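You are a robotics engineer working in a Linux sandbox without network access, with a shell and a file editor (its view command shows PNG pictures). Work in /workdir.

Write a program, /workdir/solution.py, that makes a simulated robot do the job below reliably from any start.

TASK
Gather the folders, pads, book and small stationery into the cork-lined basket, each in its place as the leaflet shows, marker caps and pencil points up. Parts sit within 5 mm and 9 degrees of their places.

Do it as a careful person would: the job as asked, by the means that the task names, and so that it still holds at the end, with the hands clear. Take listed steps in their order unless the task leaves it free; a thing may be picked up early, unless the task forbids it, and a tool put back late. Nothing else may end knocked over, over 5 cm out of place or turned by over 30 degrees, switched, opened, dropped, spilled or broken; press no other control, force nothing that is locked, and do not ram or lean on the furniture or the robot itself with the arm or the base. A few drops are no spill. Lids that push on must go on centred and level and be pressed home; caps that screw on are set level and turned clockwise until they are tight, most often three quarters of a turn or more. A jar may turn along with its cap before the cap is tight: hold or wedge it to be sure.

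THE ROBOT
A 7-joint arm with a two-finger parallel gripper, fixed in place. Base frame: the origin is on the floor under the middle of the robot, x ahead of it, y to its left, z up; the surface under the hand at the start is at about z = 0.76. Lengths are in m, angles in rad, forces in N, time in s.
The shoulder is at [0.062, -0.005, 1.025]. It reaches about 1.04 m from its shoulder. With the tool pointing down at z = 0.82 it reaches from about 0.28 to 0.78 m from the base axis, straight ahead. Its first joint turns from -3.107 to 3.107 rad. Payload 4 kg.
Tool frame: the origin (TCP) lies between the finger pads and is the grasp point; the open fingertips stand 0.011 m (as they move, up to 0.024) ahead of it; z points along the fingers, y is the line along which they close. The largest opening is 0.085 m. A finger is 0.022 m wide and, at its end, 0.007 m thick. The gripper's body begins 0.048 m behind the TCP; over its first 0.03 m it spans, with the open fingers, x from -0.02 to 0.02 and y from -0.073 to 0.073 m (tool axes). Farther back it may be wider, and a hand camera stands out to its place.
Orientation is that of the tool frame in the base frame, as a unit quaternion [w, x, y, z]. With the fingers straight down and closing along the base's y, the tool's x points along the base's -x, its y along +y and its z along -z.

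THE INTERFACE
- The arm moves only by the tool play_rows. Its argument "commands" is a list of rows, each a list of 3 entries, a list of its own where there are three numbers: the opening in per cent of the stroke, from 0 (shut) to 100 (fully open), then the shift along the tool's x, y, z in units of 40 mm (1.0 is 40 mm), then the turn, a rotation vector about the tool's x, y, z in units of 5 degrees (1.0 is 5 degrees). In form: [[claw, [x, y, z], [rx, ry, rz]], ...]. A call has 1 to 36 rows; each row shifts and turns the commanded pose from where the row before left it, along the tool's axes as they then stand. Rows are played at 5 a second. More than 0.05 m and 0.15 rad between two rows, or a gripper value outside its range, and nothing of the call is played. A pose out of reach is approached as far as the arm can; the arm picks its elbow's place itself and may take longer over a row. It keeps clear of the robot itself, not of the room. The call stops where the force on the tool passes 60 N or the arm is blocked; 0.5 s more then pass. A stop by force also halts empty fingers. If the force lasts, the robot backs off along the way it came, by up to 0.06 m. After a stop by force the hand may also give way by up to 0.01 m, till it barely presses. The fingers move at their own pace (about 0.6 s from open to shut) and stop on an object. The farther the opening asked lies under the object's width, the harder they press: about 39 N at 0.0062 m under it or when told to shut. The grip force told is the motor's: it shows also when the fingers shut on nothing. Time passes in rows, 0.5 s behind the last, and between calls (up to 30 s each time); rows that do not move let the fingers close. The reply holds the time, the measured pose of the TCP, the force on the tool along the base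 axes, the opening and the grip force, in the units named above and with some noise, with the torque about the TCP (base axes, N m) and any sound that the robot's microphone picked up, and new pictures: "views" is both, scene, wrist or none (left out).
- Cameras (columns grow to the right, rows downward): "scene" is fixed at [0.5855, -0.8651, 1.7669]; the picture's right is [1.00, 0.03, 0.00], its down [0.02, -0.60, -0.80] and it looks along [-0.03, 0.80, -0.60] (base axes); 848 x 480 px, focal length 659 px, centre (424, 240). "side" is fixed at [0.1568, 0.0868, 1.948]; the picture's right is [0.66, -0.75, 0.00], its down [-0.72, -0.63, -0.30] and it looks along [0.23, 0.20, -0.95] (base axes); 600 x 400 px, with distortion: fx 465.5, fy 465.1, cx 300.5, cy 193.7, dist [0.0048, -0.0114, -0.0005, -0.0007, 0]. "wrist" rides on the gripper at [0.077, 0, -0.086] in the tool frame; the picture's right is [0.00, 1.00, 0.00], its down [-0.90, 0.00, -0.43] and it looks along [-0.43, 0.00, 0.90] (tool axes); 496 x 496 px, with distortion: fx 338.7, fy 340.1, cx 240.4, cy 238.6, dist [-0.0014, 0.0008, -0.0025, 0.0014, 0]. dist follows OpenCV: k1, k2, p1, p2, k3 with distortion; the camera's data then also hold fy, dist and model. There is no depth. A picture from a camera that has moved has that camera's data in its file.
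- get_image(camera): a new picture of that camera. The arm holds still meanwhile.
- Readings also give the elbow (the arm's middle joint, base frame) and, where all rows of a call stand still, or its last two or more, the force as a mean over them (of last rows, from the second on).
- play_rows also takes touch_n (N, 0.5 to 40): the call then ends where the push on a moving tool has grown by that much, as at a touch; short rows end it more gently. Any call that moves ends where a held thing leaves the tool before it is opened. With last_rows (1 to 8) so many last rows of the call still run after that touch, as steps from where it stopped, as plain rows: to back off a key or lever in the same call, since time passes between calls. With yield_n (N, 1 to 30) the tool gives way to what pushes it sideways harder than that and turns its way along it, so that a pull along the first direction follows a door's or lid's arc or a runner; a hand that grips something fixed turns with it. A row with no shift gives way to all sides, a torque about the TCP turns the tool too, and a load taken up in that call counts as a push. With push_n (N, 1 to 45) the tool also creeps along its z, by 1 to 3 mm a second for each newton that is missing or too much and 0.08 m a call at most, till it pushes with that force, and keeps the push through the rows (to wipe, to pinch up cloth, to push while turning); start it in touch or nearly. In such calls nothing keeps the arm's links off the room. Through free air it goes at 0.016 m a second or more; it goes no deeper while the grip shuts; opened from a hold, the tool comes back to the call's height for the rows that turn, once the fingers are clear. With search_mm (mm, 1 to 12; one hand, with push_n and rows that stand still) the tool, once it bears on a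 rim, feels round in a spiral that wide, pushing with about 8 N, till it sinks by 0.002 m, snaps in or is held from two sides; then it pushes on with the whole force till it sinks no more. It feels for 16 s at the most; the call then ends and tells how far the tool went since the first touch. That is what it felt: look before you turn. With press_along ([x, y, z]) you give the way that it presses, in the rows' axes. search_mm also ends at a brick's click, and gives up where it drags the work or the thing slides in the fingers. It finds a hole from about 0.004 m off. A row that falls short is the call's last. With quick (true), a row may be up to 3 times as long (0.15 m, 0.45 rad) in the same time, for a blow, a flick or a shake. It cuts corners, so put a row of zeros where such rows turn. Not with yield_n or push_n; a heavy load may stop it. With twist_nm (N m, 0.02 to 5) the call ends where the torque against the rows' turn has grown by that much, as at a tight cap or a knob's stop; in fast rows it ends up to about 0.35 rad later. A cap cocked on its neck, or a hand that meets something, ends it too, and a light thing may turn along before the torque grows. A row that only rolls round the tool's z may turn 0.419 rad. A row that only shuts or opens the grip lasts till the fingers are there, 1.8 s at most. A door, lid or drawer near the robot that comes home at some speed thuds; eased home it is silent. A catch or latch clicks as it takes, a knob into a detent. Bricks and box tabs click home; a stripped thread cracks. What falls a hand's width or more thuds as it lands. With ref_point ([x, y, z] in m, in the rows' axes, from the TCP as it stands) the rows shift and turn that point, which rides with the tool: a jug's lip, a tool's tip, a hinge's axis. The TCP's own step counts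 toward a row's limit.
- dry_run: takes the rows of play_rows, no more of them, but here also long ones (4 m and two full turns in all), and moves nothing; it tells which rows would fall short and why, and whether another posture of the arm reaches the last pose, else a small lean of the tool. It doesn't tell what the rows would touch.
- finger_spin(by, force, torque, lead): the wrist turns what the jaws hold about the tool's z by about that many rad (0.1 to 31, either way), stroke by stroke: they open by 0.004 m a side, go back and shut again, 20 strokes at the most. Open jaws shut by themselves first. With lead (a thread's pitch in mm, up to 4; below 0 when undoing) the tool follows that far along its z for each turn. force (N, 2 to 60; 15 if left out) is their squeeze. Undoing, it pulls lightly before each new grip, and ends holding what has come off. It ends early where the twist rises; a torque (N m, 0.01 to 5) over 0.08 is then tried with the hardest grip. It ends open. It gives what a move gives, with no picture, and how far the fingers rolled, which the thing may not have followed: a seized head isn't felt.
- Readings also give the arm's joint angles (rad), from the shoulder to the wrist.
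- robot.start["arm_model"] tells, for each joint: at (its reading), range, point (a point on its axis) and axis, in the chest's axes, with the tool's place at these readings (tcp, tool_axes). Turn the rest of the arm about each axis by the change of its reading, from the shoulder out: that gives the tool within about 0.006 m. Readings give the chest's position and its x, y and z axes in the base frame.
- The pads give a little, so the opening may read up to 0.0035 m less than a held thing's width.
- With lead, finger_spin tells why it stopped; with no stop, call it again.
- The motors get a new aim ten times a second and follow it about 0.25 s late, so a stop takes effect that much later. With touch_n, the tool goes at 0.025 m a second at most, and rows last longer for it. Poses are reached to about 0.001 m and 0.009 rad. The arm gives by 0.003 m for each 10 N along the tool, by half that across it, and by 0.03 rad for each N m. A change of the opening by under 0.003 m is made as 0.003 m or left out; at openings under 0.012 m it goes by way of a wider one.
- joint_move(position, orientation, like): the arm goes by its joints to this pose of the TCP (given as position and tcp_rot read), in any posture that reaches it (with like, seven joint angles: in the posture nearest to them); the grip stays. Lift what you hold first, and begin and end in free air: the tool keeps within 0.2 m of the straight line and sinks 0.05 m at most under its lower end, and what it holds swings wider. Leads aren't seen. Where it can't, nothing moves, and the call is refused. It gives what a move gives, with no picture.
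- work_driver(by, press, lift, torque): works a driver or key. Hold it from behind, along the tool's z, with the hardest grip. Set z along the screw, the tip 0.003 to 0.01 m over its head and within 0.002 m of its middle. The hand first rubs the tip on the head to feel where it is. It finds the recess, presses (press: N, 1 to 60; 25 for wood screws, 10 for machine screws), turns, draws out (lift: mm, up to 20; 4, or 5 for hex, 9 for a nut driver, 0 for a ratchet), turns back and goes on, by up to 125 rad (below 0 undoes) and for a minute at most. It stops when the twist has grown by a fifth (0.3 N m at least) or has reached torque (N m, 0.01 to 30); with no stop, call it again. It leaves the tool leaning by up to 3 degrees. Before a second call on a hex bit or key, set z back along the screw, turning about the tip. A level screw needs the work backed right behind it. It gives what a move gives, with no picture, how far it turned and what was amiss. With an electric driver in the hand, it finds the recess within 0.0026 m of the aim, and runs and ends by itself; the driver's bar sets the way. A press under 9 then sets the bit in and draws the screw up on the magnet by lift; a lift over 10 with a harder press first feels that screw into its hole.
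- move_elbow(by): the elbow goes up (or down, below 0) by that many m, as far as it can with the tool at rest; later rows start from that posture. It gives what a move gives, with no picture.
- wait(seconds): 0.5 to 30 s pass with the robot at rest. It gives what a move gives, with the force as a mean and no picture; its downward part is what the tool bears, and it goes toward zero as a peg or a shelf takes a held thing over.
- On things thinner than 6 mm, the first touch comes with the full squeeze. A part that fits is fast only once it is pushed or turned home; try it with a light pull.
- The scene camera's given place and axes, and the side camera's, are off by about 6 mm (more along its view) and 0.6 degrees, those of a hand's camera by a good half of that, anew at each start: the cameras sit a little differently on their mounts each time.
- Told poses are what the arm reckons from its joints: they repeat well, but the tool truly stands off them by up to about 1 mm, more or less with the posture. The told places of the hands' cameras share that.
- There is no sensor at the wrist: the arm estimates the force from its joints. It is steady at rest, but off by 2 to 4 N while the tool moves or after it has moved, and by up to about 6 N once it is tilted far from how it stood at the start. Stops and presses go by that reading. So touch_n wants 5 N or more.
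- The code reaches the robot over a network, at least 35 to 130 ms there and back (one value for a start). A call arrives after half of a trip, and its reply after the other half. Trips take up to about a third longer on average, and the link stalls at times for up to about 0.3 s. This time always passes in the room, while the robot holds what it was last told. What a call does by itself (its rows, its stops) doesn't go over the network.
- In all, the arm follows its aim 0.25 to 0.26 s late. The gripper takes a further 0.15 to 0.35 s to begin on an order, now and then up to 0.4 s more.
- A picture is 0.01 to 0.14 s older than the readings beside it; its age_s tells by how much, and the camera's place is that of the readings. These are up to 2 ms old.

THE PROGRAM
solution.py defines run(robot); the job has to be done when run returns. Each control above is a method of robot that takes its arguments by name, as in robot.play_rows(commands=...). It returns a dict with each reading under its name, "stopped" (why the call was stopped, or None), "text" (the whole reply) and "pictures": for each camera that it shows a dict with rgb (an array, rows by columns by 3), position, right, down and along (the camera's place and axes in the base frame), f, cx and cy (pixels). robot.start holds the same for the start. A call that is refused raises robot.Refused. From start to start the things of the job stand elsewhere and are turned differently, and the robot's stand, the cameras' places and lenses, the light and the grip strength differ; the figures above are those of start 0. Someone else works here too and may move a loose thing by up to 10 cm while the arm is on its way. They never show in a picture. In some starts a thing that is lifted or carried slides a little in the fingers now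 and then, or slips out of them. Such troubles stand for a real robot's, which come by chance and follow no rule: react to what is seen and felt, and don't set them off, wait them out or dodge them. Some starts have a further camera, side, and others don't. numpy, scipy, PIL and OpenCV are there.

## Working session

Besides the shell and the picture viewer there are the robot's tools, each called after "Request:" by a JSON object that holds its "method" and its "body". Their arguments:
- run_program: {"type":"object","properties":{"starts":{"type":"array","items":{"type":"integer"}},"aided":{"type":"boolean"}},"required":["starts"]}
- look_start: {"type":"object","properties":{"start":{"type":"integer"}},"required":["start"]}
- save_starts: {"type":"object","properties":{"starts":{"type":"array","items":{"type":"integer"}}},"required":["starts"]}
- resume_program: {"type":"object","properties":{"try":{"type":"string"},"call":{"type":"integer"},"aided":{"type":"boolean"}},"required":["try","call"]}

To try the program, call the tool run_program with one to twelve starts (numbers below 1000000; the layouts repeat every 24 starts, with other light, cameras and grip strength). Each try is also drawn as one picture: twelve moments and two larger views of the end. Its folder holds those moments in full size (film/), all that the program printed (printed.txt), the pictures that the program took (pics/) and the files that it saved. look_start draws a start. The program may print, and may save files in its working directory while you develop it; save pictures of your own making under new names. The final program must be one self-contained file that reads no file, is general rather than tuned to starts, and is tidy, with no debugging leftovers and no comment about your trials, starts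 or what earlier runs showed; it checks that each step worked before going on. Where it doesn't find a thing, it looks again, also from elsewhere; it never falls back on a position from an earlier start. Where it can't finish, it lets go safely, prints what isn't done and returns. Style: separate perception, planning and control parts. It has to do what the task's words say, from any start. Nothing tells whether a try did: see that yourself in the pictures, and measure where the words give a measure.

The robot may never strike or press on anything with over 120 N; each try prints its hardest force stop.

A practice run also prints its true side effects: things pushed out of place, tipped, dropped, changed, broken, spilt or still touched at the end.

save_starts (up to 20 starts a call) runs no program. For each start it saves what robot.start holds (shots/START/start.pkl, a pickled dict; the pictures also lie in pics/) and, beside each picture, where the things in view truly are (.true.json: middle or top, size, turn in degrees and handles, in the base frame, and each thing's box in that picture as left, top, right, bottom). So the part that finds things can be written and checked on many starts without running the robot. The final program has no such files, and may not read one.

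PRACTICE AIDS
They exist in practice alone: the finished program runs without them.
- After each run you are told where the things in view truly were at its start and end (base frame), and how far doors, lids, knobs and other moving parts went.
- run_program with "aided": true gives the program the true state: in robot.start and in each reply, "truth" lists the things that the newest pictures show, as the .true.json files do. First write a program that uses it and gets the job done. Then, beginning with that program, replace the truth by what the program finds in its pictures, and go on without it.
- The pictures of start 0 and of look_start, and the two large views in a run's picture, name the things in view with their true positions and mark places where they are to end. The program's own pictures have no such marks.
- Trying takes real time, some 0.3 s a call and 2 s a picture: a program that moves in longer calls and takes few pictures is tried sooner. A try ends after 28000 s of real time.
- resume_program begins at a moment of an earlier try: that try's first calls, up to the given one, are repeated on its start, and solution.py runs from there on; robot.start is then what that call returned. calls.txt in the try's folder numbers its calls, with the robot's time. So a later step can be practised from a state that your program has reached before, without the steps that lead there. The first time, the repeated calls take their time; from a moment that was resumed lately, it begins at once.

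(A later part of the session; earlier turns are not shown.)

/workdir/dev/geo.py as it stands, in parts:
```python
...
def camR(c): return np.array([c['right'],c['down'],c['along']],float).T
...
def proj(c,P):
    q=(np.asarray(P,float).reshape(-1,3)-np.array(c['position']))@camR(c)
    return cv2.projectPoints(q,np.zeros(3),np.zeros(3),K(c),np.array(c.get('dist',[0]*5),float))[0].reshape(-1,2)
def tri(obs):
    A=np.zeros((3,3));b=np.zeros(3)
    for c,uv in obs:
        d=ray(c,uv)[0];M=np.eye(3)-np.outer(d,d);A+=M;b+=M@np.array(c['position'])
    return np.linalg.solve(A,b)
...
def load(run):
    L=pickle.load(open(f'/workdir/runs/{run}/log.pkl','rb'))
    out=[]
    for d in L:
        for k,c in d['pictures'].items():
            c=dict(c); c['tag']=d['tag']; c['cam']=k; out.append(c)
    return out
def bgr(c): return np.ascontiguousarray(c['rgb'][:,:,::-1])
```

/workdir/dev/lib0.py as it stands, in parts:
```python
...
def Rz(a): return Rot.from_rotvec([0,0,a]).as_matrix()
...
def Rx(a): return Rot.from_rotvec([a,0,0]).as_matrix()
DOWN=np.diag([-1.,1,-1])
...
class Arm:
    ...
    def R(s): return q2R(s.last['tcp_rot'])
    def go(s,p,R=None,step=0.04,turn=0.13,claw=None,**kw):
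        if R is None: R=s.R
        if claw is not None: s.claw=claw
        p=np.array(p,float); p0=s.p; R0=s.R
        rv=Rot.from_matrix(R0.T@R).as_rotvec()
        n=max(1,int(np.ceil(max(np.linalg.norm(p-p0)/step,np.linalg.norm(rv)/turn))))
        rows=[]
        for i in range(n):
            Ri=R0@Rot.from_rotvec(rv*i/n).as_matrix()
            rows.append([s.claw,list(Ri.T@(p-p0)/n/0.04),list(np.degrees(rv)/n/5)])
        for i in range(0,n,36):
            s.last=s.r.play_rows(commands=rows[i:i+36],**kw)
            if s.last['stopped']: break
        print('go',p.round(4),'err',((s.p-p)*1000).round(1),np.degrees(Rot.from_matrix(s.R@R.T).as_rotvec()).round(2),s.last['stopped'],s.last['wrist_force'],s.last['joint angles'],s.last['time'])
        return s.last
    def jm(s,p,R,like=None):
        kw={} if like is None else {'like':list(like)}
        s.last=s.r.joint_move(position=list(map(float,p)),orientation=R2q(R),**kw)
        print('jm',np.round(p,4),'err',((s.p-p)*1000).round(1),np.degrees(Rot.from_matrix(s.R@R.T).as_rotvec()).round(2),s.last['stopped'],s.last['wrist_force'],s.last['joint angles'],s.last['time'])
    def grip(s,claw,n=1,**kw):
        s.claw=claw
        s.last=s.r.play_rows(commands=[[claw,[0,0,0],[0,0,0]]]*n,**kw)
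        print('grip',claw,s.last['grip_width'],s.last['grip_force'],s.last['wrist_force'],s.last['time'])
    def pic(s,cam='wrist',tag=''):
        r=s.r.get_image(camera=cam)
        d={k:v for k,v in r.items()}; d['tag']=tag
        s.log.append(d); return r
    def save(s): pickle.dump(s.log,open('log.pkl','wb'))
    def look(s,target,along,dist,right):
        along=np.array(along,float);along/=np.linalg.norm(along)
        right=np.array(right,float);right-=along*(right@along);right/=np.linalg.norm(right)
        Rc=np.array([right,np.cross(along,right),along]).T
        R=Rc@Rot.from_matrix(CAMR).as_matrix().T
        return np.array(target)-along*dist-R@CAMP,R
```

View /workdir/dev/a.png

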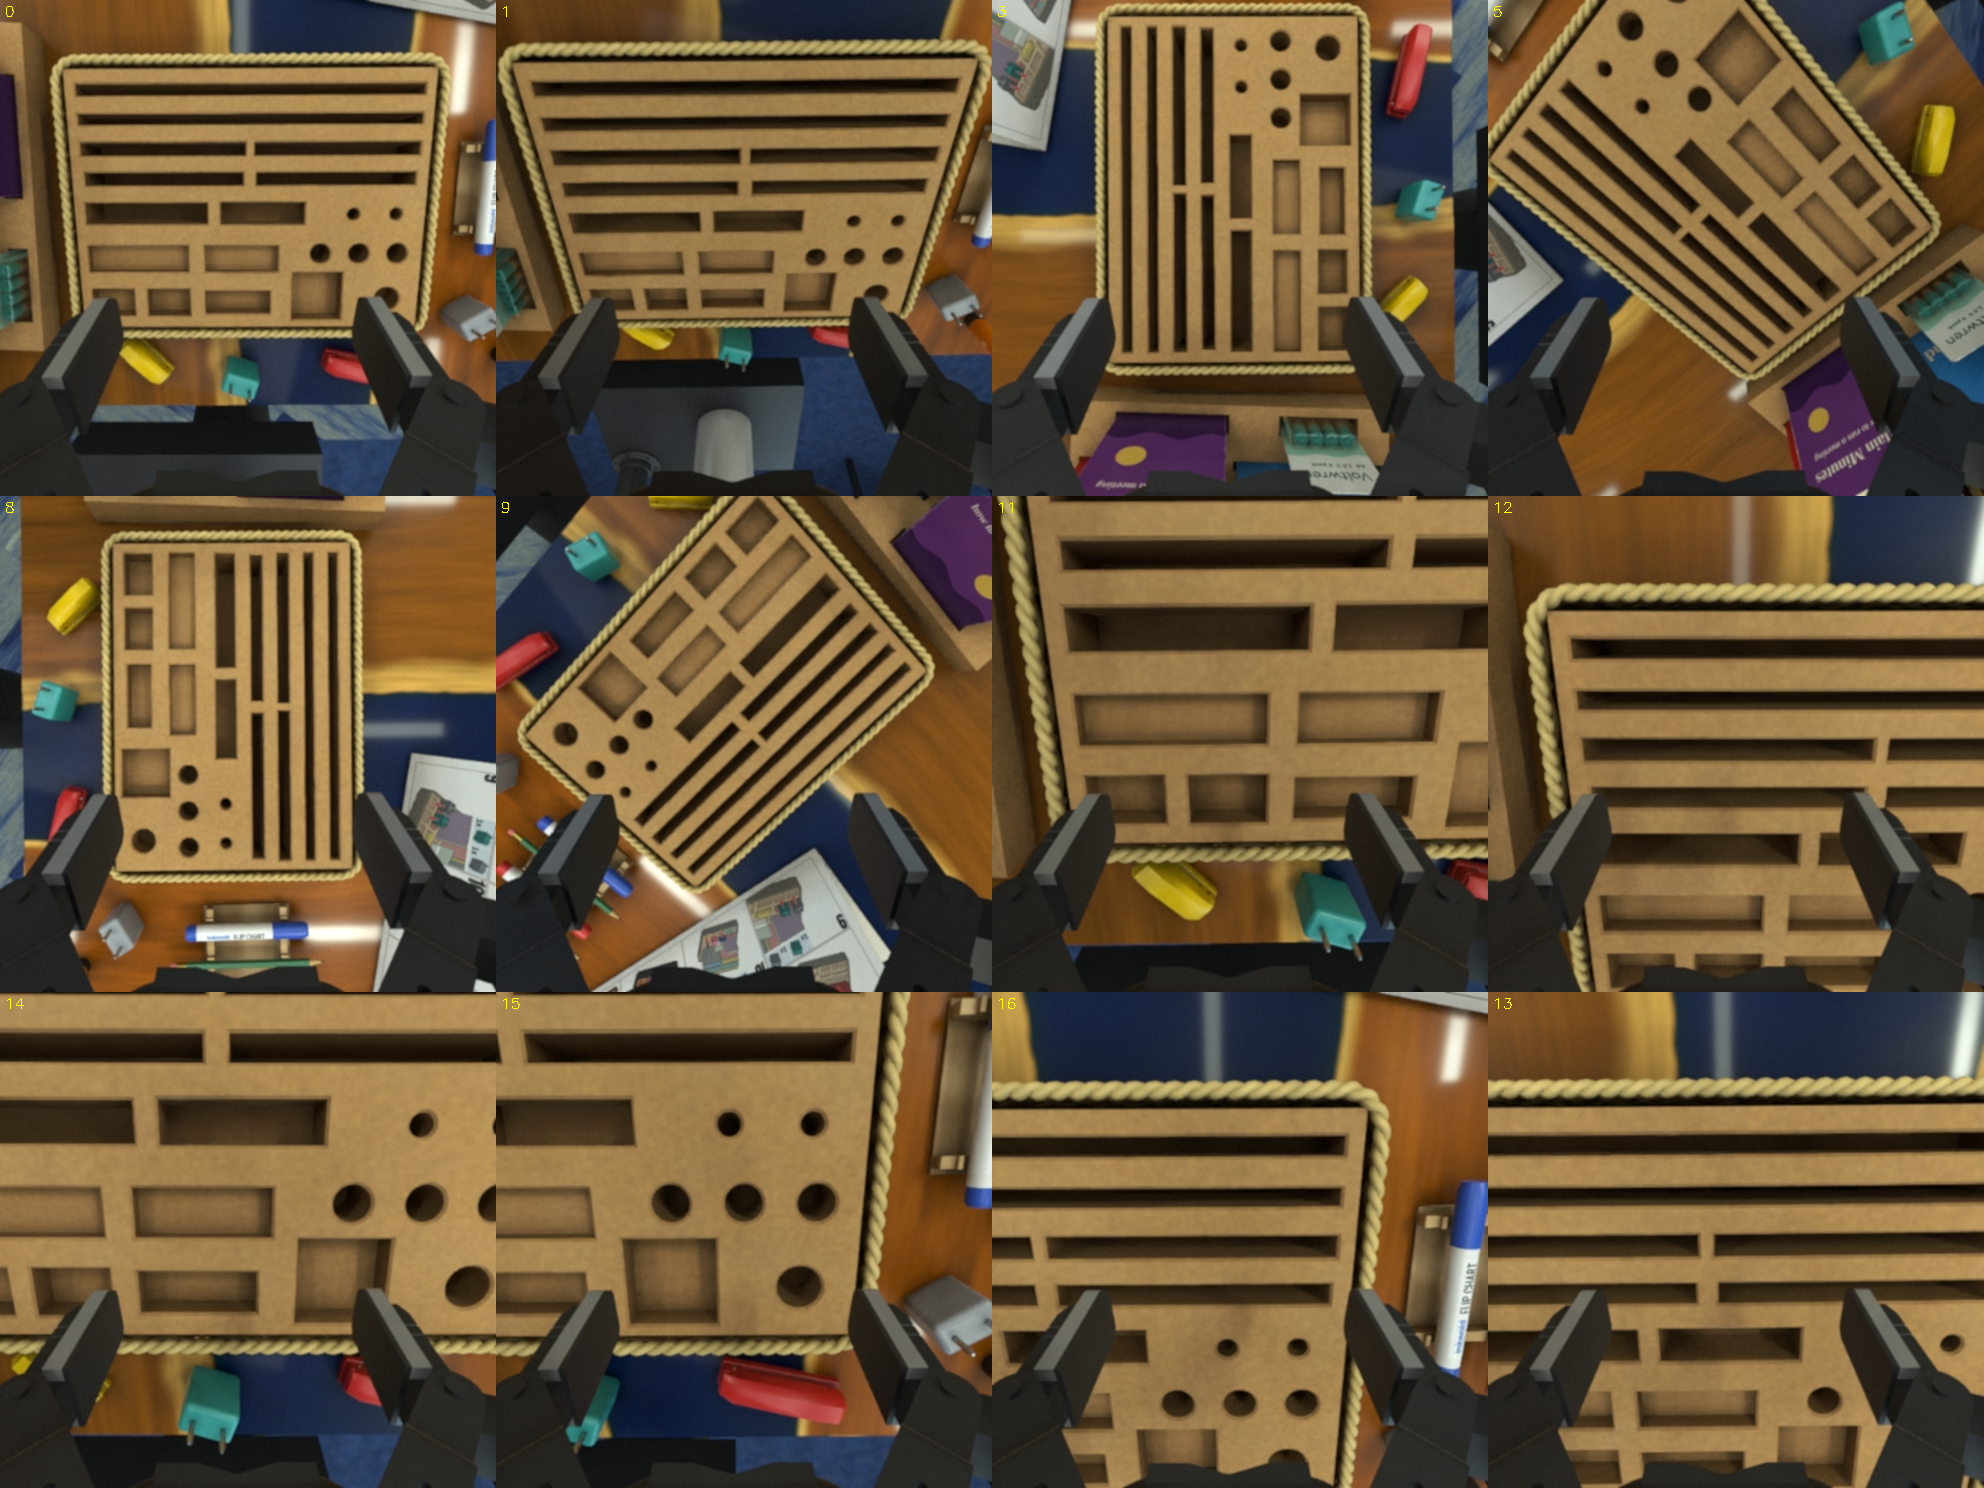

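View /workdir/dev/b.png

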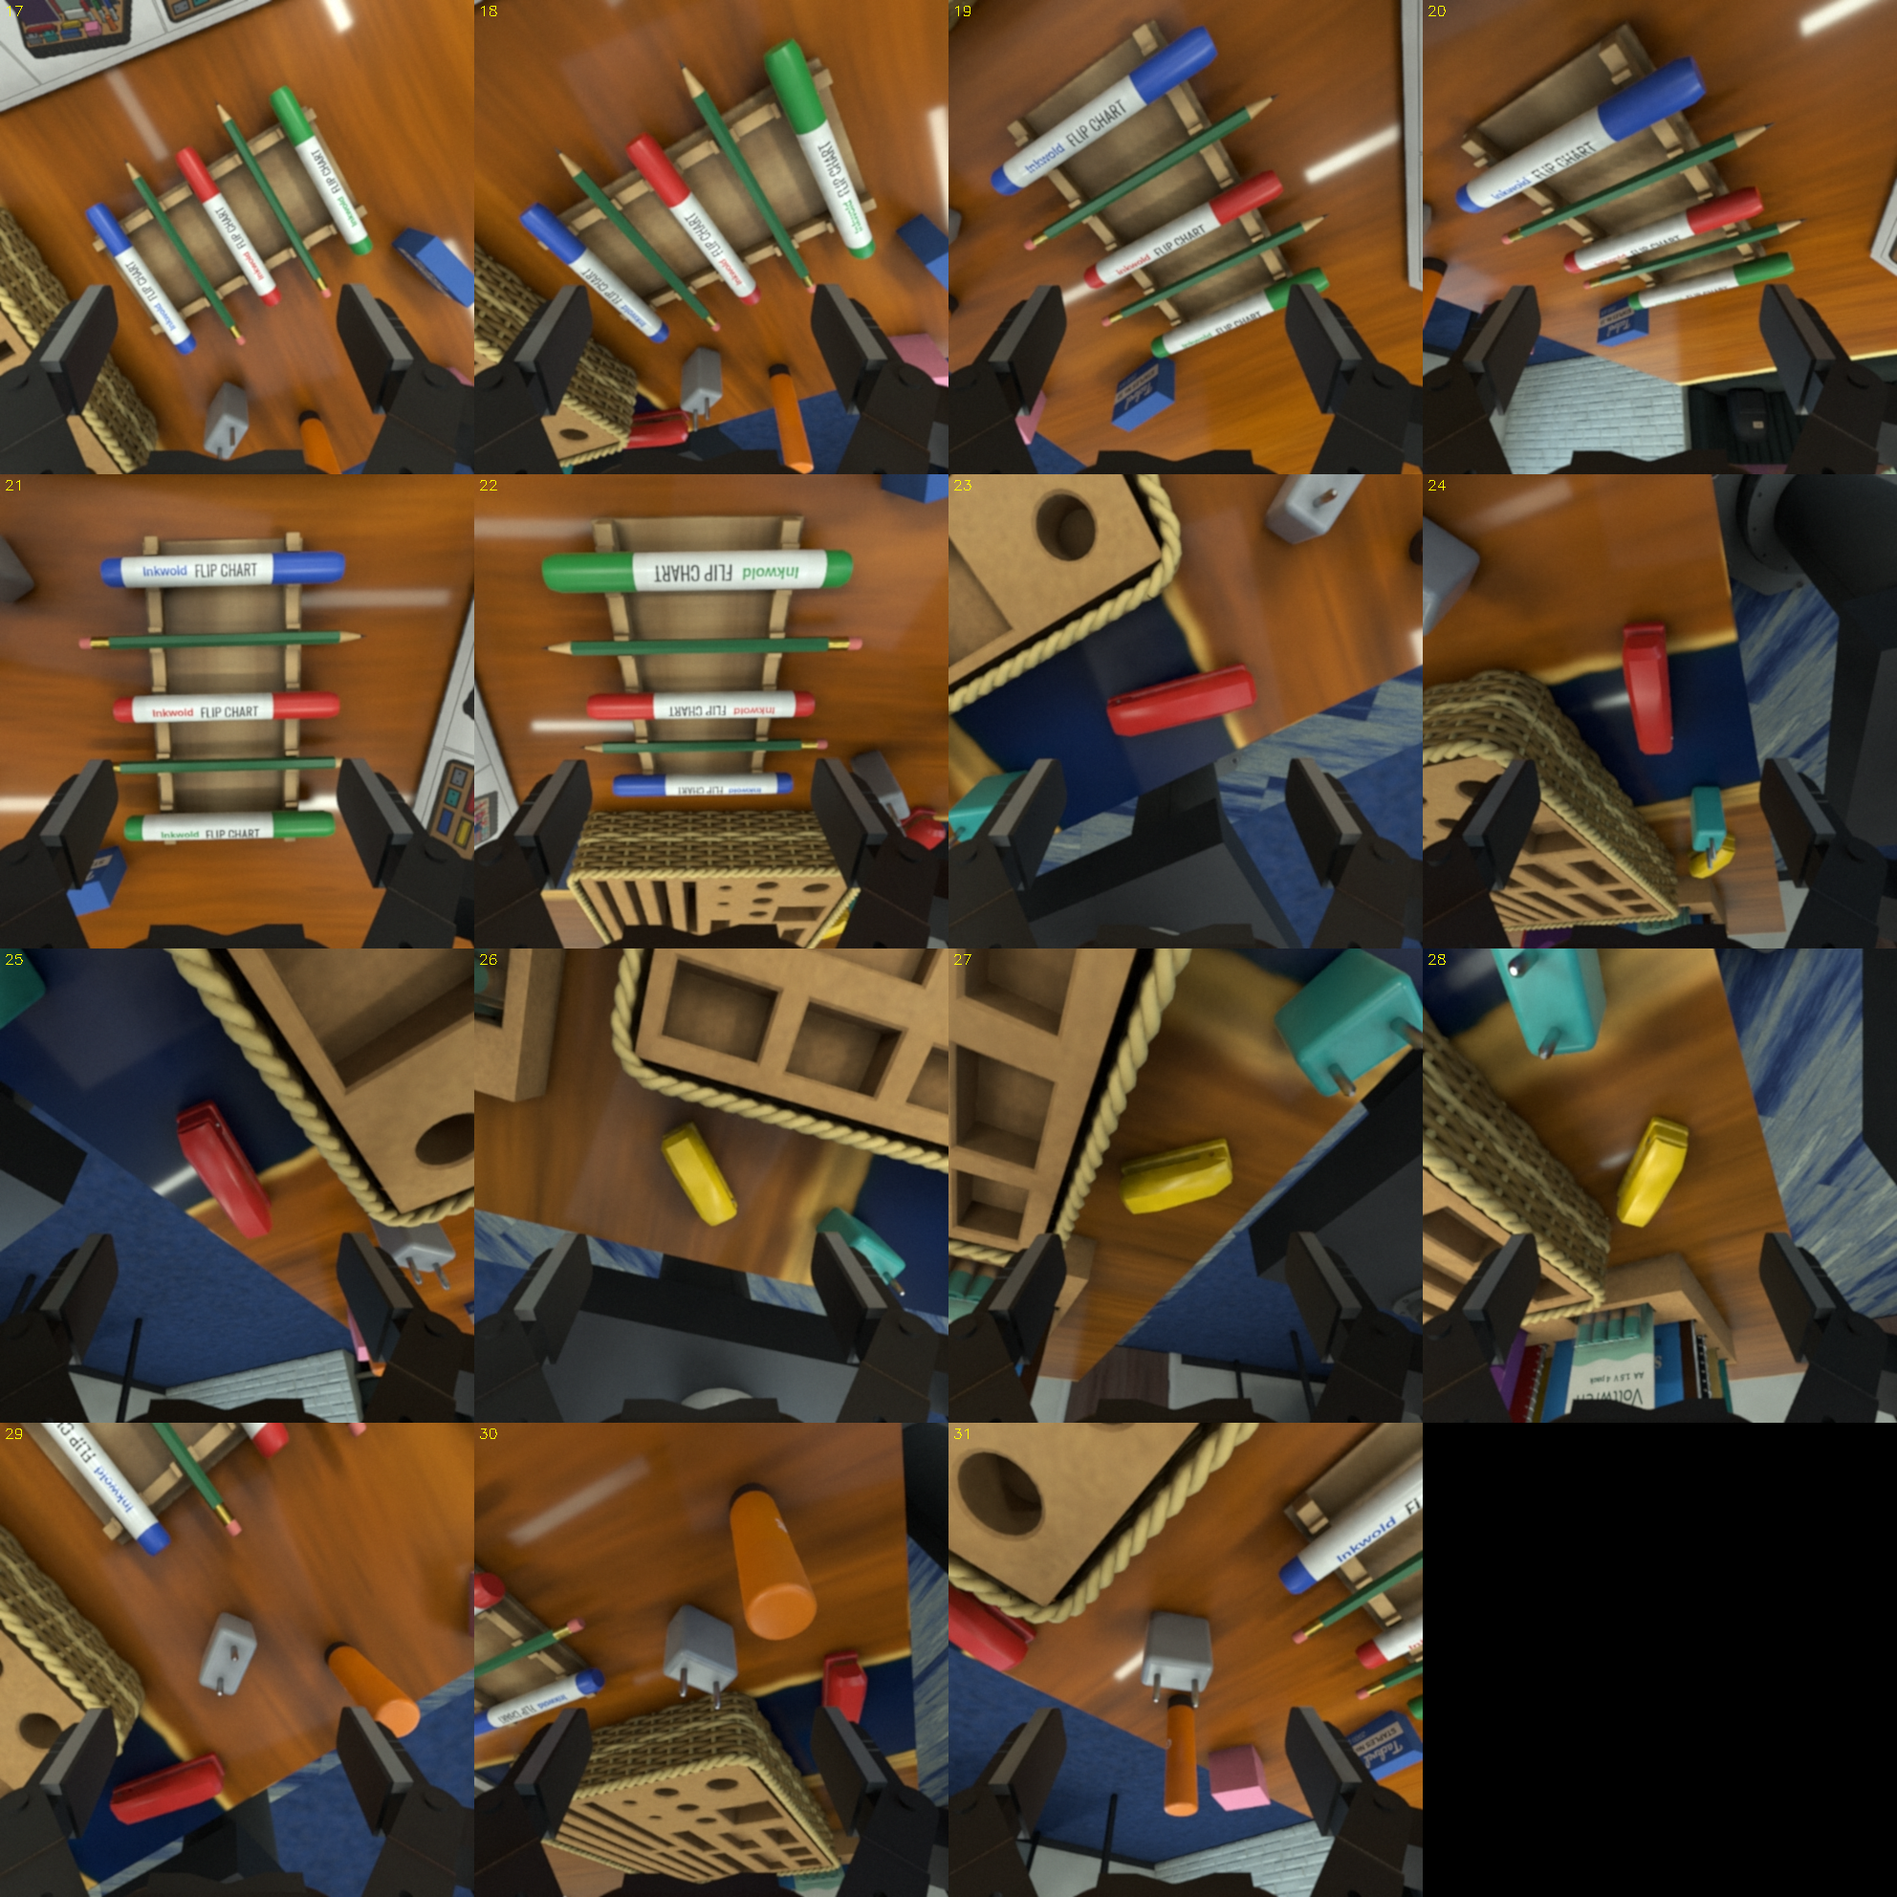

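View /workdir/dev/c.png

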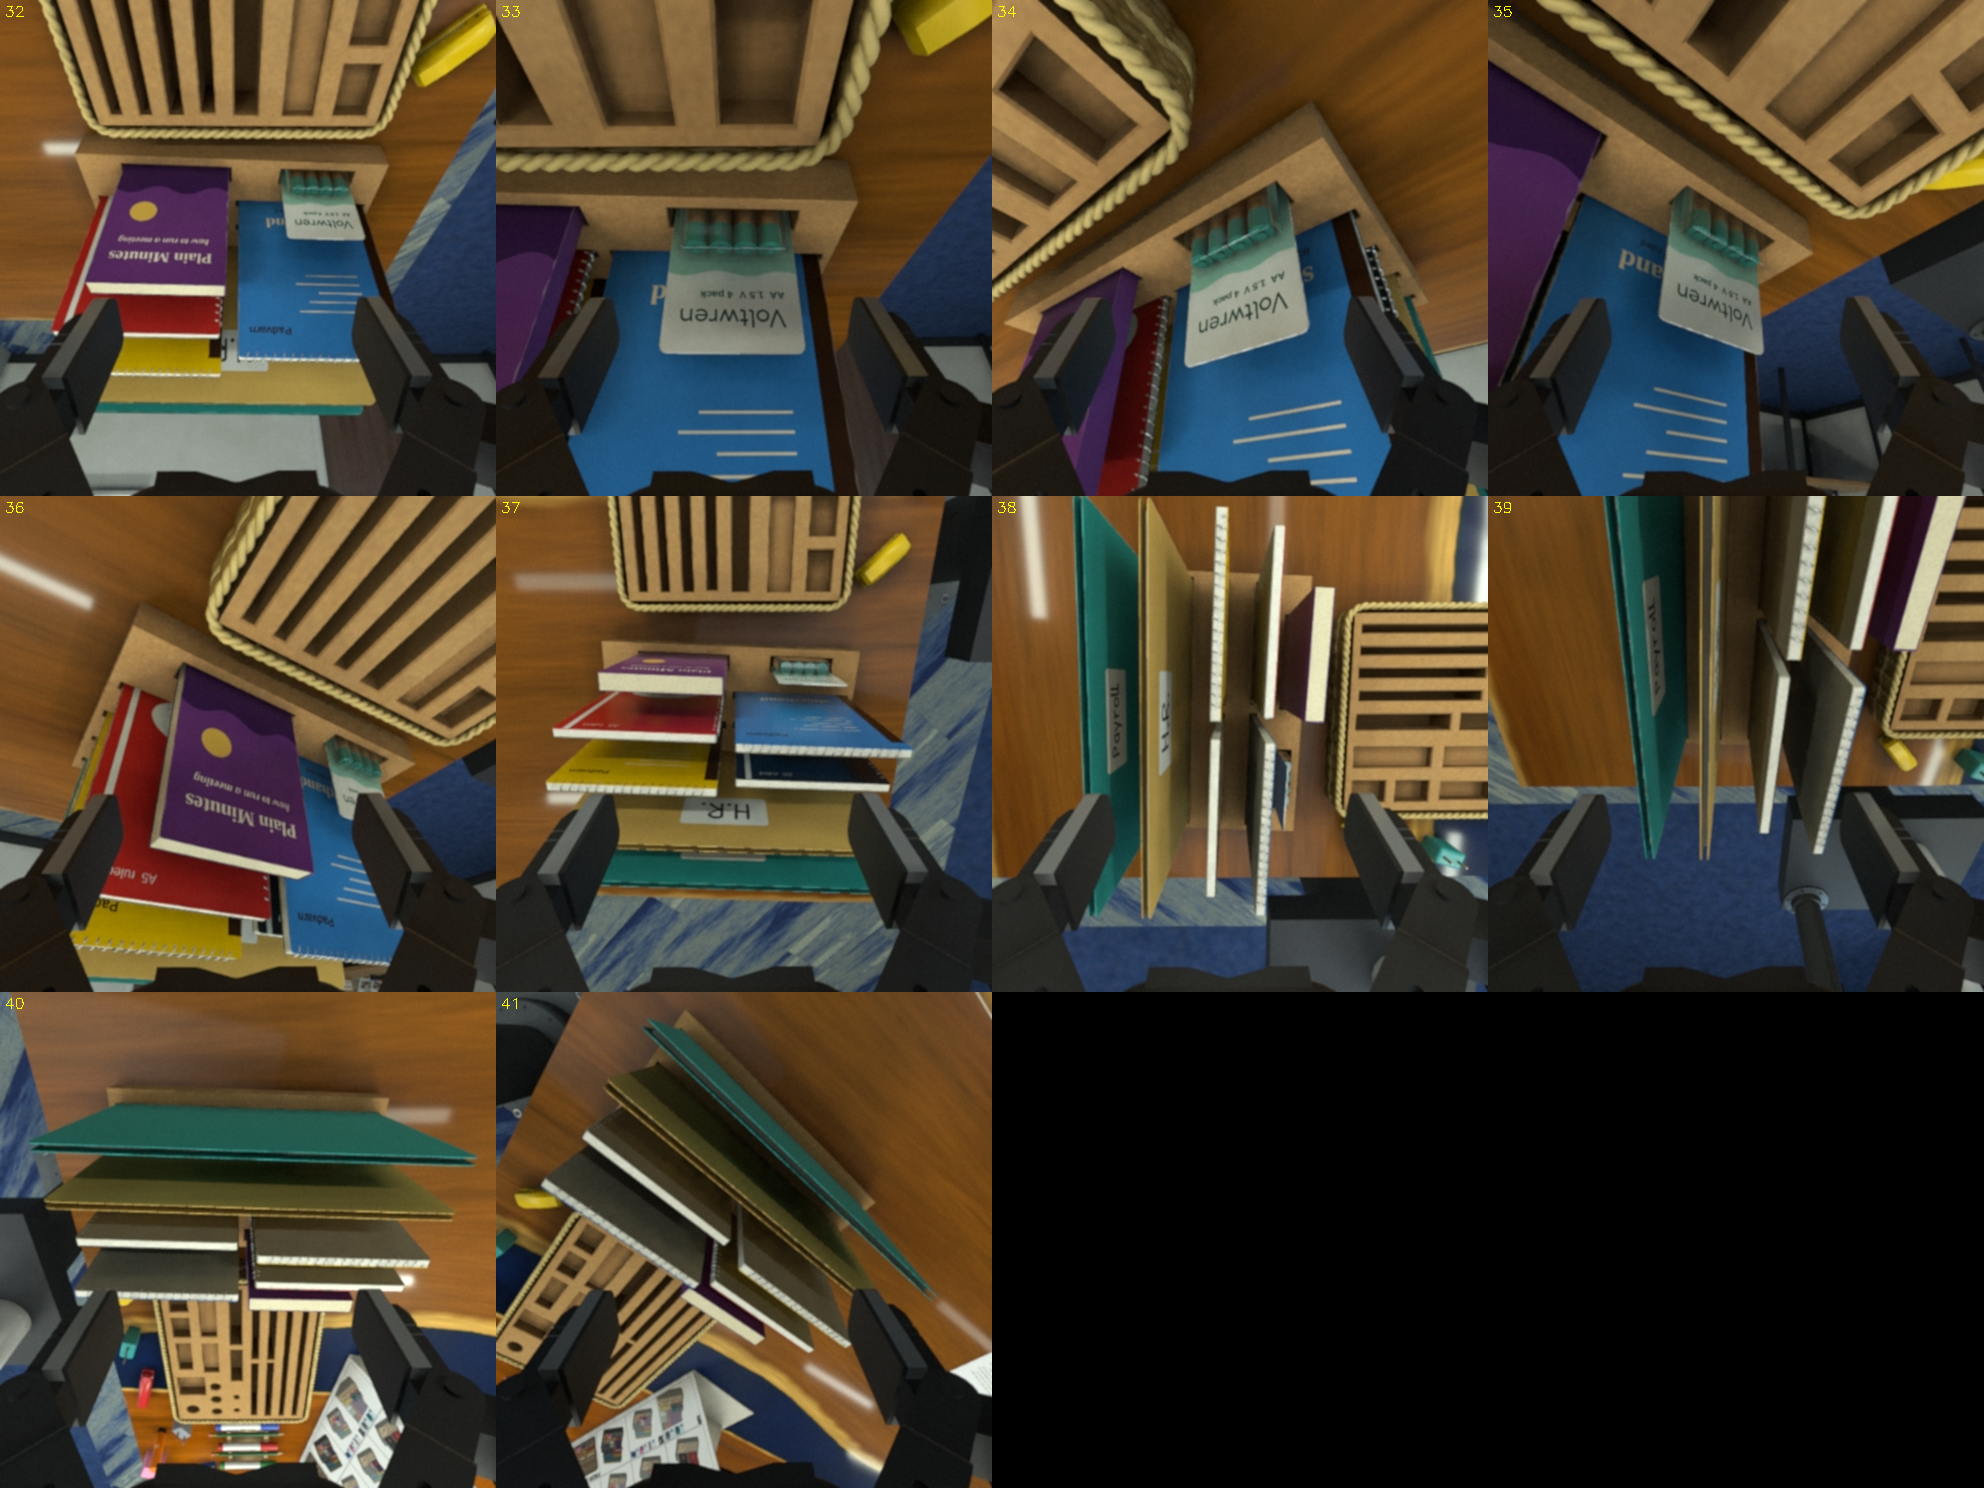

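```bash
cd /workdir; cat > dev/m1.py <<'E'
import sys; sys.path.insert(0,'dev')
from geo import *
from scipy.optimize import least_squares
from scipy.spatial.transform import Rotation as Rot
L=load('004_start4')
# hole centres by hand: glue, blue marker, green, red, pencil R, pencil L
obs={0:[None,(397,252),(358,252),(320,253),(396,213),(353,213)],
 1:[None,(397,255),(358,256),(319,256),(402,220),(357,221)],
 3:[(335,47),(288,41),(288,79),(288,117),(249,45),(249,86)],
 5:[None,(142,26),(178,62),(212,98),(117,68),(154,106)],
 8:[(143,345),(188,351),(188,314),(188,278),(226,347),(226,307)],
 9:[(69,237),(99,273),(123,248),(147,223),(129,295),(155,269)],
 15:[(304,293),(321,209),(248,209),(175,209),(317,131),(234,131)],
 16:[None,(309,410),(248,410),(186,411),(306,355),(235,355)]}
def cor(c,x):
    c=dict(c);R=camR(c);c['position']=np.array(c['position'])+R@x[:3];R=R@Rot.from_rotvec(x[3:6]).as_matrix()
    c['right'],c['down'],c['along']=R.T;return c
P0=np.array([tri([(L[i],o[k]) for i,o in obs.items() if o[k]]) for k in range(6)])
def res(x):
    P=np.c_[x[7:].reshape(-1,2),np.full(6,x[6])];r=[x[:3]/0.01,x[3:6]/0.02]
    for i,o in obs.items():
        q=proj(cor(L[i],x),P)
        r+= [q[k]-o[k] for k in range(6) if o[k]]
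    return np.concatenate(r)
s=least_squares(res,np.r_[np.zeros(6),0.81,P0[:,:2].ravel()]);x=s.x
print(x.round(4),np.std(s.fun))
c0=np.array([0.506,-0.017]);z=x[6]
def ortho(c,S=4):
    u,v=np.meshgrid(np.arange(-180*S,180*S)/S/1000,-np.arange(-135*S,135*S)/S/1000)
    P=np.c_[c0[0]+v.ravel(),c0[1]-u.ravel(),np.full(u.size,z)]
    q=proj(c,P).reshape(*u.shape,2).astype(np.float32)
    return cv2.remap(bgr(c),q[...,0],q[...,1],cv2.INTER_CUBIC)
o=np.median([ortho(cor(L[i],x)) for i in (0,2,3,8,10)],axis=0).astype(np.uint8)
for k in range(-180,181,20):
    cv2.putText(o,str(k),(720+k*4,12),0,0.4,(0,255,255),1);cv2.line(o,(720+k*4,0),(720+k*4,25),(0,255,255))
    cv2.putText(o,str(k),(0,540-k*4),0,0.4,(0,255,255),1);cv2.line(o,(0,540-k*4),(30,540-k*4),(0,255,255))
cv2.imwrite('dev/a.png',o)
E
python3 dev/m1.py
```

```text
[ 0.001   0.     -0.0022  0.0043  0.0042  0.0038  0.816   0.4078 -0.1665
  0.4538 -0.1731  0.4538 -0.1361  0.4539 -0.0991  0.4914 -0.1692  0.4917
 -0.1291] 0.35943936239251856
```

View /workdir/dev/a.png

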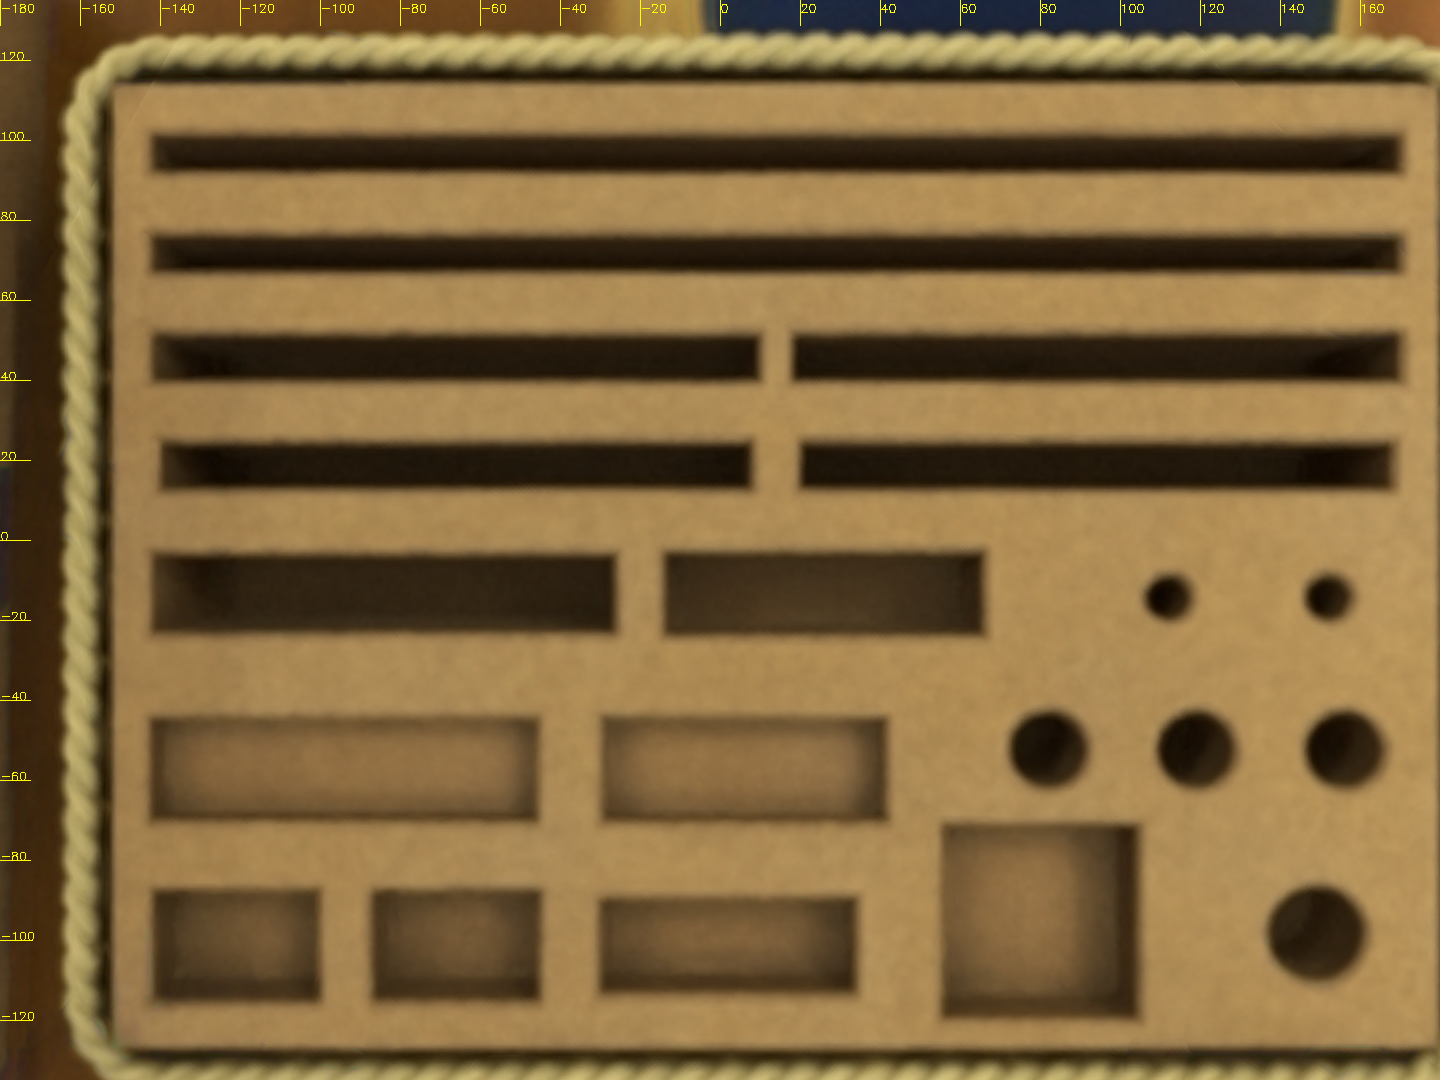

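```bash
mkdir -p /workdir/dev/src; cd /workdir; cat > dev/src/a_geometry.py <<'E'
"""Fills the cork-lined basket with the stationery, step by step as its leaflet shows.

Parts: geometry helpers, what is known of the things, perception, planning, control, the job.
Poses are 4x4 matrices in the base frame; lengths are in metres, angles in radians.
"""
import itertools
from dataclasses import dataclass, field

import cv2
import numpy as np
from scipy.optimize import least_squares
from scipy.spatial.transform import Rotation

# ======================================================================================
# Geometry
# ======================================================================================

MM = 0.001
DEG = np.pi / 180
X, Y, Z = np.eye(3)


def unit(v):
    v = np.asarray(v, float)
    return v / np.maximum(np.linalg.norm(v, axis=-1, keepdims=True), 1e-12)


def rot(vector):
    """Rotation matrix of a rotation vector."""
    return cv2.Rodrigues(np.asarray(vector, float).reshape(3, 1))[0]


def rotvec(matrix):
    return Rotation.from_matrix(matrix[:3, :3]).as_rotvec()


def pose(position=(0, 0, 0), rotation=None):
    out = np.eye(4)
    out[:3, 3] = position
    if rotation is not None:
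        out[:3, :3] = rotation
    return out


def turn(vector):
    return pose(rotation=rot(vector))


def upright(x, y, z, yaw):
    return pose((x, y, z), rot(Z * yaw))


def twist(six):
    """Pose of a shift and a rotation vector."""
    return pose(six[:3], rot(six[3:6]))


def inverse(frame):
    return pose(-frame[:3, :3].T @ frame[:3, 3], frame[:3, :3].T)


def carry(frame, points):
    return np.asarray(points, float) @ frame[:3, :3].T + frame[:3, 3]


def shifted(frame, by):
    """The pose moved by a vector given in the base frame."""
    return pose(by) @ frame


def yaw_of(frame):
    return np.arctan2(frame[1, 0], frame[0, 0])


def wrap(angle):
    return (angle + np.pi) % (2 * np.pi) - np.pi


def gap(a, b):
    """Distance and angle between two poses."""
    return np.linalg.norm(a[:3, 3] - b[:3, 3]), np.linalg.norm(rotvec(a[:3, :3].T @ b[:3, :3]))


def between(a, b, share):
    step = rotvec(a[:3, :3].T @ b[:3, :3])
    return pose(a[:3, 3] + share * (b[:3, 3] - a[:3, 3]), a[:3, :3] @ rot(share * step))


def subdivide(a, b, length, angle):
    """Poses after a, up to b, no farther apart than the given length and angle."""
    distance, rotation = gap(a, b)
    count = max(1, int(np.ceil(max(distance / length, rotation / angle) - 1e-9)))
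    return [between(a, b, (k + 1) / count) for k in range(count)]


def box_corners(size, centre=(0, 0, 0)):
    return np.array(list(itertools.product((-0.5, 0.5), repeat=3))) * size + centre


E
cat > dev/m2.py <<'E'
import sys; sys.path.insert(0,'dev')
exec(open('dev/src/a_geometry.py').read())
from geo import load,bgr
L=[c for c in load('004_start4')[:17]]
class View:
    def __init__(s,c):
        s.img=c['rgb'].astype(np.float32); s.told=pose(c['position'],Rotation.from_matrix(np.array([c['right'],c['down'],c['along']]).T).as_matrix()); s.c=c
        s.log=np.log(s.img.sum(2)+10); s.g=s.img.sum(2)
    def project(s,P,C):
        q=carry(inverse(s.told@C),P); x,y=q[:,0]/q[:,2],q[:,1]/q[:,2]; k1,k2,p1,p2,k3=s.c['dist']; r=x*x+y*y; g=1+r*(k1+r*k2)
        return np.c_[s.c['f']*(x*g+2*p1*x*y+p2*(r+2*x*x))+s.c['cx'],s.c['fy']*(y*g+p1*(r+2*y*y)+2*p2*x*y)+s.c['cy']]
V=[View(c) for c in L]
# pixel rects in the ortho picture
px=[(151,134,1403,172),(151,234,1403,272),(151,333,763,381),(792,333,1403,381),(160,441,753,489),(800,441,1395,489),(151,552,618,634),(663,552,987,635),(151,716,540,821),(601,716,888,821),(151,888,322,1000),(371,888,542,1000),(599,896,859,993),(941,824,1141,1019)]
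R=np.array([[(a+c)/8-180-14.25,135-(b+d)/8+6.5,(c-a)/4,(d-b)/4] for a,b,c,d in px])
H=np.array([[x/4-180-14.25,135-y/4+6.5,d/4] for x,y,d in ((1168,596,48),(1328,596,48),(1048,748,79),(1196,748,79),(1344,748,79),(1316,932,97))])
R=np.vstack([R,[0,0,331,241]])
def model(R,H):
    P=[];N=[]
    for k,(u,v,w,h) in enumerate(R):
        sg=-1 if k==14 else 1
        for ax,(a,b) in enumerate(((w,h),(h,w))):
            n=max(2,int(R0[k][2+ax]/6))
            t=np.linspace(-1,1,n)*(a/2-3)
            for s in (-1,1):
                p=np.zeros((n,3));p[:,ax]=t;p[:,1-ax]=s*b/2;P.append(p+[u,v,0]);q=np.zeros((n,3));q[:,1-ax]=s*sg;N.append(q)
    for u,v,d in H:
        a=np.arange(16)*np.pi/8;q=np.c_[np.cos(a),np.sin(a),0*a];P.append(q*d/2+[u,v,0]);N.append(q)
    return np.vstack(P)*MM,np.vstack(N)
R0=R.copy()
x=np.r_[0.001,0,-0.0022,0.0043,0.0042,0.0038,0.506-0.0065,-0.017-0.01425,0.816,-np.pi/2,0,0,R[:,:].ravel(),H.ravel()]
def unpack(x): return twist(x[:6]),upright(*x[6:10])@turn([x[10],x[11],0]),x[12:72].reshape(-1,4),x[72:].reshape(-1,3)
for it,rng in enumerate((3,2,2)):
    C,B,R,H=unpack(x);P,N=model(R,H);M=[]
    for v in V:
        uv=v.project(carry(B,P),C);t=unit(v.project(carry(B,P+np.cross(N,Z)*1e-4),C)-uv);n=np.c_[t[:,1],-t[:,0]]
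        n*=np.sign(((v.project(carry(B,P+N*1e-4),C)-uv)*n).sum(1))[:,None]
        s=np.arange(-rng-1,rng+1.01,0.25)
        pr=np.mean([cv2.remap(v.g,*(uv[:,None]+n[:,None]*s[:,None]+t[:,None]*o).astype(np.float32).transpose(2,0,1),cv2.INTER_CUBIC) for o in (-1,0,1)],0)
        g=pr[:,4:]-pr[:,:-4];k=g[:,1:-1].argmax(1)+1;i=np.arange(len(k));a,b,c=g[i,k-1],g[i,k],g[i,k+1]
        off=s[k+2]+0.25*np.clip(0.5*(a-c)/np.minimum(a-2*b+c,-1e-6),-1,1)
        ok=(b>15)&(uv.min(1)>6)&(uv.max(1)<490)&~((uv[:,1]>292)&(abs(uv[:,0]-240)>105))&(uv[:,1]<460)&(abs(off)<rng)
        M.append((ok,(uv+n*off[:,None])[ok],n[ok]))
    def res(x):
        C,B,R,H=unpack(x);P=carry(B,model(R,H)[0])
        return np.concatenate([((v.project(P[ok],C)-m)*n).sum(1) for v,(ok,m,n) in zip(V,M)]+[R[14,:2]*100,[(R[0,1]-R[0,1])],(R[2,1:2]-R[3,1:2])*100])
    s=least_squares(res,x,loss='soft_l1',f_scale=0.3,x_scale='jac');x=s.x
    print(np.median(abs(s.fun)),np.std(s.fun),len(s.fun))
np.set_printoptions(suppress=True,precision=4)
print(x[:12]);C,B,R,H=unpack(x);print(R.round(1));print(H.round(1))
# per-view residual pose
P=carry(B,model(R,H)[0])
for v,(ok,m,n) in zip(V,M):
    s=least_squares(lambda d:((v.project(P[ok]+np.r_[d[:3]],C)-m)*n).sum(1),np.zeros(3),loss='soft_l1',f_scale=0.3);print((s.x*1000).round(2),np.median(abs(s.fun)).round(2),end=' | ')
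E
time python3 dev/m2.py
```

```text
0.15939180369441214 0.28292718378787085 12109
0.16100228746693582 0.26986085744764743 12086
0.15912009253256765 0.26989501933028254 12084
[ 0.0013 -0.0007 -0.0029  0.003   0.0041  0.0043  0.4996 -0.0309  0.8166
 -1.5715  0.001  -0.0004]
[[   0.1  103.2  311.5    9. ]
 [   0.1   78.2  311.6    9. ]
 [ -79.9   52.2  151.7   11.5]
 [  80.    52.2  151.5   11.5]
 [ -79.9   25.2  147.7   11.6]
 [  80.1   25.2  147.7   11.6]
 [ -97.9   -6.8  115.7   19.7]
 [  12.1   -6.8   79.8   20.7]
 [-107.7  -50.6   97.3   26.4]
 [  -7.8  -50.6   71.2   26.2]
 [-134.8  -94.7   42.    28.1]
 [ -79.8  -94.7   42.2   28.1]
 [ -11.8  -94.6   64.2   24. ]
 [  66.1  -88.7   49.    48.9]
 [   0.    -0.   332.1  241.6]]
[[ 98.1  -7.8  10.9]
 [138.1  -7.8  10.9]
 [ 68.1 -45.8  18.9]
 [105.1 -45.8  19. ]
 [142.1 -45.8  18.9]
 [135.1 -91.8  23.8]]
[-0.02  0.13  0.21] 0.15 | [-0.01 -0.15 -0.16] 0.16 | [ 0.09 -0.07  0.21] 0.11 | [-0.06 -0.   -0.04] 0.14 | [0.13 0.04 0.09] 0.16 | [-0.05 -0.06 -0.02] 0.13 | [-0.09  0.11 -0.01] 0.13 | [-0.04  0.01  0.02] 0.12 | [ 0.05 -0.23 -0.08] 0.14 | [-0.04  0.15 -0.1 ] 0.15 | [0.07 0.03 0.12] 0.14 | [-0.06  0.07 -0.14] 0.16 | [0.02 0.01 0.04] 0.16 | [-0.08  0.06 -0.08] 0.16 | [ 0.13 -0.06 -0.03] 0.17 | [-0.06  0.02  0.12] 0.15 | [-0.04  0.03 -0.17] 0.16 | 
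real	0m6.292s
user	0m9.812s
sys	0m0.288s
```

```bash
cd /workdir; sed -i "s/^        print('go'/        P('go'/; s/^        print('jm'/        P('jm'/; s/^        print('grip'/        P('grip'/" dev/lib0.py; cat >> dev/lib0.py <<'E'
def P(*a):
    with open('out.txt','a') as f: print(*a,file=f)
E
cat dev/lib0.py > solution.py; cat >> solution.py <<'E'
def run(robot):
    a=Arm(robot)
    FAR=Rz(np.pi)@DOWN
    a.jm(np.array([0.45,0.0,1.14]),FAR,like=[0,0.3,0,1.4,0,1.4,0])
    def view(t,yaw,tilt,dist,tag):
        y=np.radians(yaw); ti=np.radians(tilt)
        h=np.array([np.cos(y),np.sin(y),0])
        p,R=a.look(t,-h*np.sin(ti)-np.array([0,0,np.cos(ti)]),dist,np.cross(h,[0,0,1]))
        a.go(p,R); a.grip(a.claw,2); a.pic(tag=tag)
    # controller tests
    a.go([0.5,0,0.95],FAR)
    def row(d,r=(0,0,0),n=1,**kw):
        a.last=robot.play_rows(commands=[[a.claw,list(np.array(d)/40),list(np.array(r)/5)]]*n,**kw)
        P('row',d,r,n,(a.p*1000).round(1),np.degrees(Rot.from_matrix(a.R@FAR.T).as_rotvec()).round(2),a.last['wrist_force'],a.last['joint angles'],a.last['time'])
    for d in [(0,0,0)]*2+[(1,0,0)]*4+[(-1,0,0)]*4+[(0,1,0)]*3+[(0,-1,0)]*3+[(0,0,5)]*3+[(0,0,-5)]*3: row(d)
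    for c in (100,60,30,10,0):
        a.grip(c,2); a.pic(tag='claw%d'%c)
    a.grip(100,2)
    for t in ((0.245,-0.39,0.785),(0.36,-0.47,0.78),(0.31,-0.32,0.79)):
        az=np.degrees(np.arctan2(t[1],t[0]))
        for yaw,tilt,d in ((0,15,0.24),(-80,45,0.22),(80,45,0.22)):
            view(np.array(t),az+yaw,tilt,d,'small')
        a.go(a.p+[0,0,0.05])
    a.go([0.33,-0.40,1.2],Rz(-0.9)@FAR)
    r=robot.move_elbow(by=0.3); P(r['text']); a.last=r
    for yaw in (-1.15,-1.15+np.pi/2,-1.15-np.pi/2):
        for c in (100,0):
            a.go([0.33,-0.40,1.2],Rz(-1.15+np.pi/2)@Rx(-0.55)@Rz(yaw+1.15-np.pi/2)@FAR,claw=c); a.grip(c,2); r=a.pic('scene',tag='hand'); a.log[-1]['state']=a.last
    a.grip(100,2)
    c=np.array([0.763,-0.296,0.89]); n=np.array([-0.857,0.126,0.5]); rt=np.array([-0.146,-0.99,0]); up=np.cross(n,rt)
    p,R=a.look(c+0.15*rt+0.0*up,-n,0.3,rt)
    a.jm(p+[-0.03,0,0.03],R,like=[-0.5,0.3,0,1.9,0,0.1,0])
    for u,v in ((0.165,0.018),(0.15,-0.005),(0.15,-0.1),(0.05,-0.085)):
        al=-n-0.2*up*(v<-0.05)
        p,R=a.look(c+u*rt+(v-0.01)*up,al,0.15,rt)
        a.go(p,R); a.grip(100,2); a.pic(tag='leaf')
    a.go(a.p+[-0.05,0,0.1])
    a.save()
E
```

```text
(no output)
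```

Request:
{"method": "run_program", "body": {"starts": [4]}}

```text
start 4: the program ran to its end; ended at 130 s after 100 calls; force stops 0; side effects: none; picture: runs/005_start4/film.png
truly, at the start (base frame, m): manila folder middle [0.51, 0.337, 0.878], turned -2.0 degrees; payroll folder middle [0.512, 0.379, 0.878], turned -2.0 degrees; steno pad middle [0.588, 0.288, 0.872], turned -2.0 degrees; steno pad middle [0.426, 0.253, 0.872], turned -2.0 degrees; spiral notebook middle [0.586, 0.246, 0.862], turned -2.0 degrees; spiral notebook middle [0.428, 0.295, 0.862], turned -2.0 degrees; paperback book middle [0.565, 0.205, 0.852], turned -2.0 degrees; battery pack middle [0.415, 0.211, 0.82], turned -2.0 degrees; pencil middle [0.514, -0.317, 0.779], turned -89.0 degrees; pencil middle [0.515, -0.397, 0.779], turned -89.0 degrees; flip chart marker middle [0.515, -0.358, 0.783], turned -89.0 degrees; flip chart marker middle [0.516, -0.438, 0.783], turned -89.0 degrees; flip chart marker middle [0.513, -0.278, 0.783], turned -89.0 degrees; stapler middle [0.306, -0.163, 0.774], turned -103.0 degrees; stapler middle [0.319, 0.089, 0.774], turned 43.0 degrees; wall charger middle [0.373, -0.273, 0.79], turned -58.0 degrees
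truly, at the end (base frame, m): manila folder middle [0.509, 0.336, 0.877], turned -1.0 degrees; payroll folder middle [0.51, 0.378, 0.877], turned -1.0 degrees; steno pad middle [0.588, 0.293, 0.872], turned -1.0 degrees; steno pad middle [0.427, 0.255, 0.872], turned -1.0 degrees; spiral notebook middle [0.587, 0.251, 0.862], turned -1.0 degrees; spiral notebook middle [0.428, 0.297, 0.862], turned -1.0 degrees; paperback book middle [0.566, 0.209, 0.852], turned -2.0 degrees; battery pack middle [0.416, 0.213, 0.82], turned -2.0 degrees; pencil middle [0.522, -0.226, 0.779], turned -89.0 degrees; pencil middle [0.52, -0.306, 0.779], turned -89.0 degrees; flip chart marker middle [0.524, -0.264, 0.783], turned -89.0 degrees; flip chart marker middle [0.52, -0.348, 0.783], turned -89.0 degrees; flip chart marker middle [0.522, -0.184, 0.783], turned -89.0 degrees; stapler middle [0.306, -0.163, 0.774], turned -103.0 degrees; stapler middle [0.319, 0.089, 0.774], turned 43.0 degrees; wall charger middle [0.373, -0.273, 0.79], turned -58.0 degrees
```

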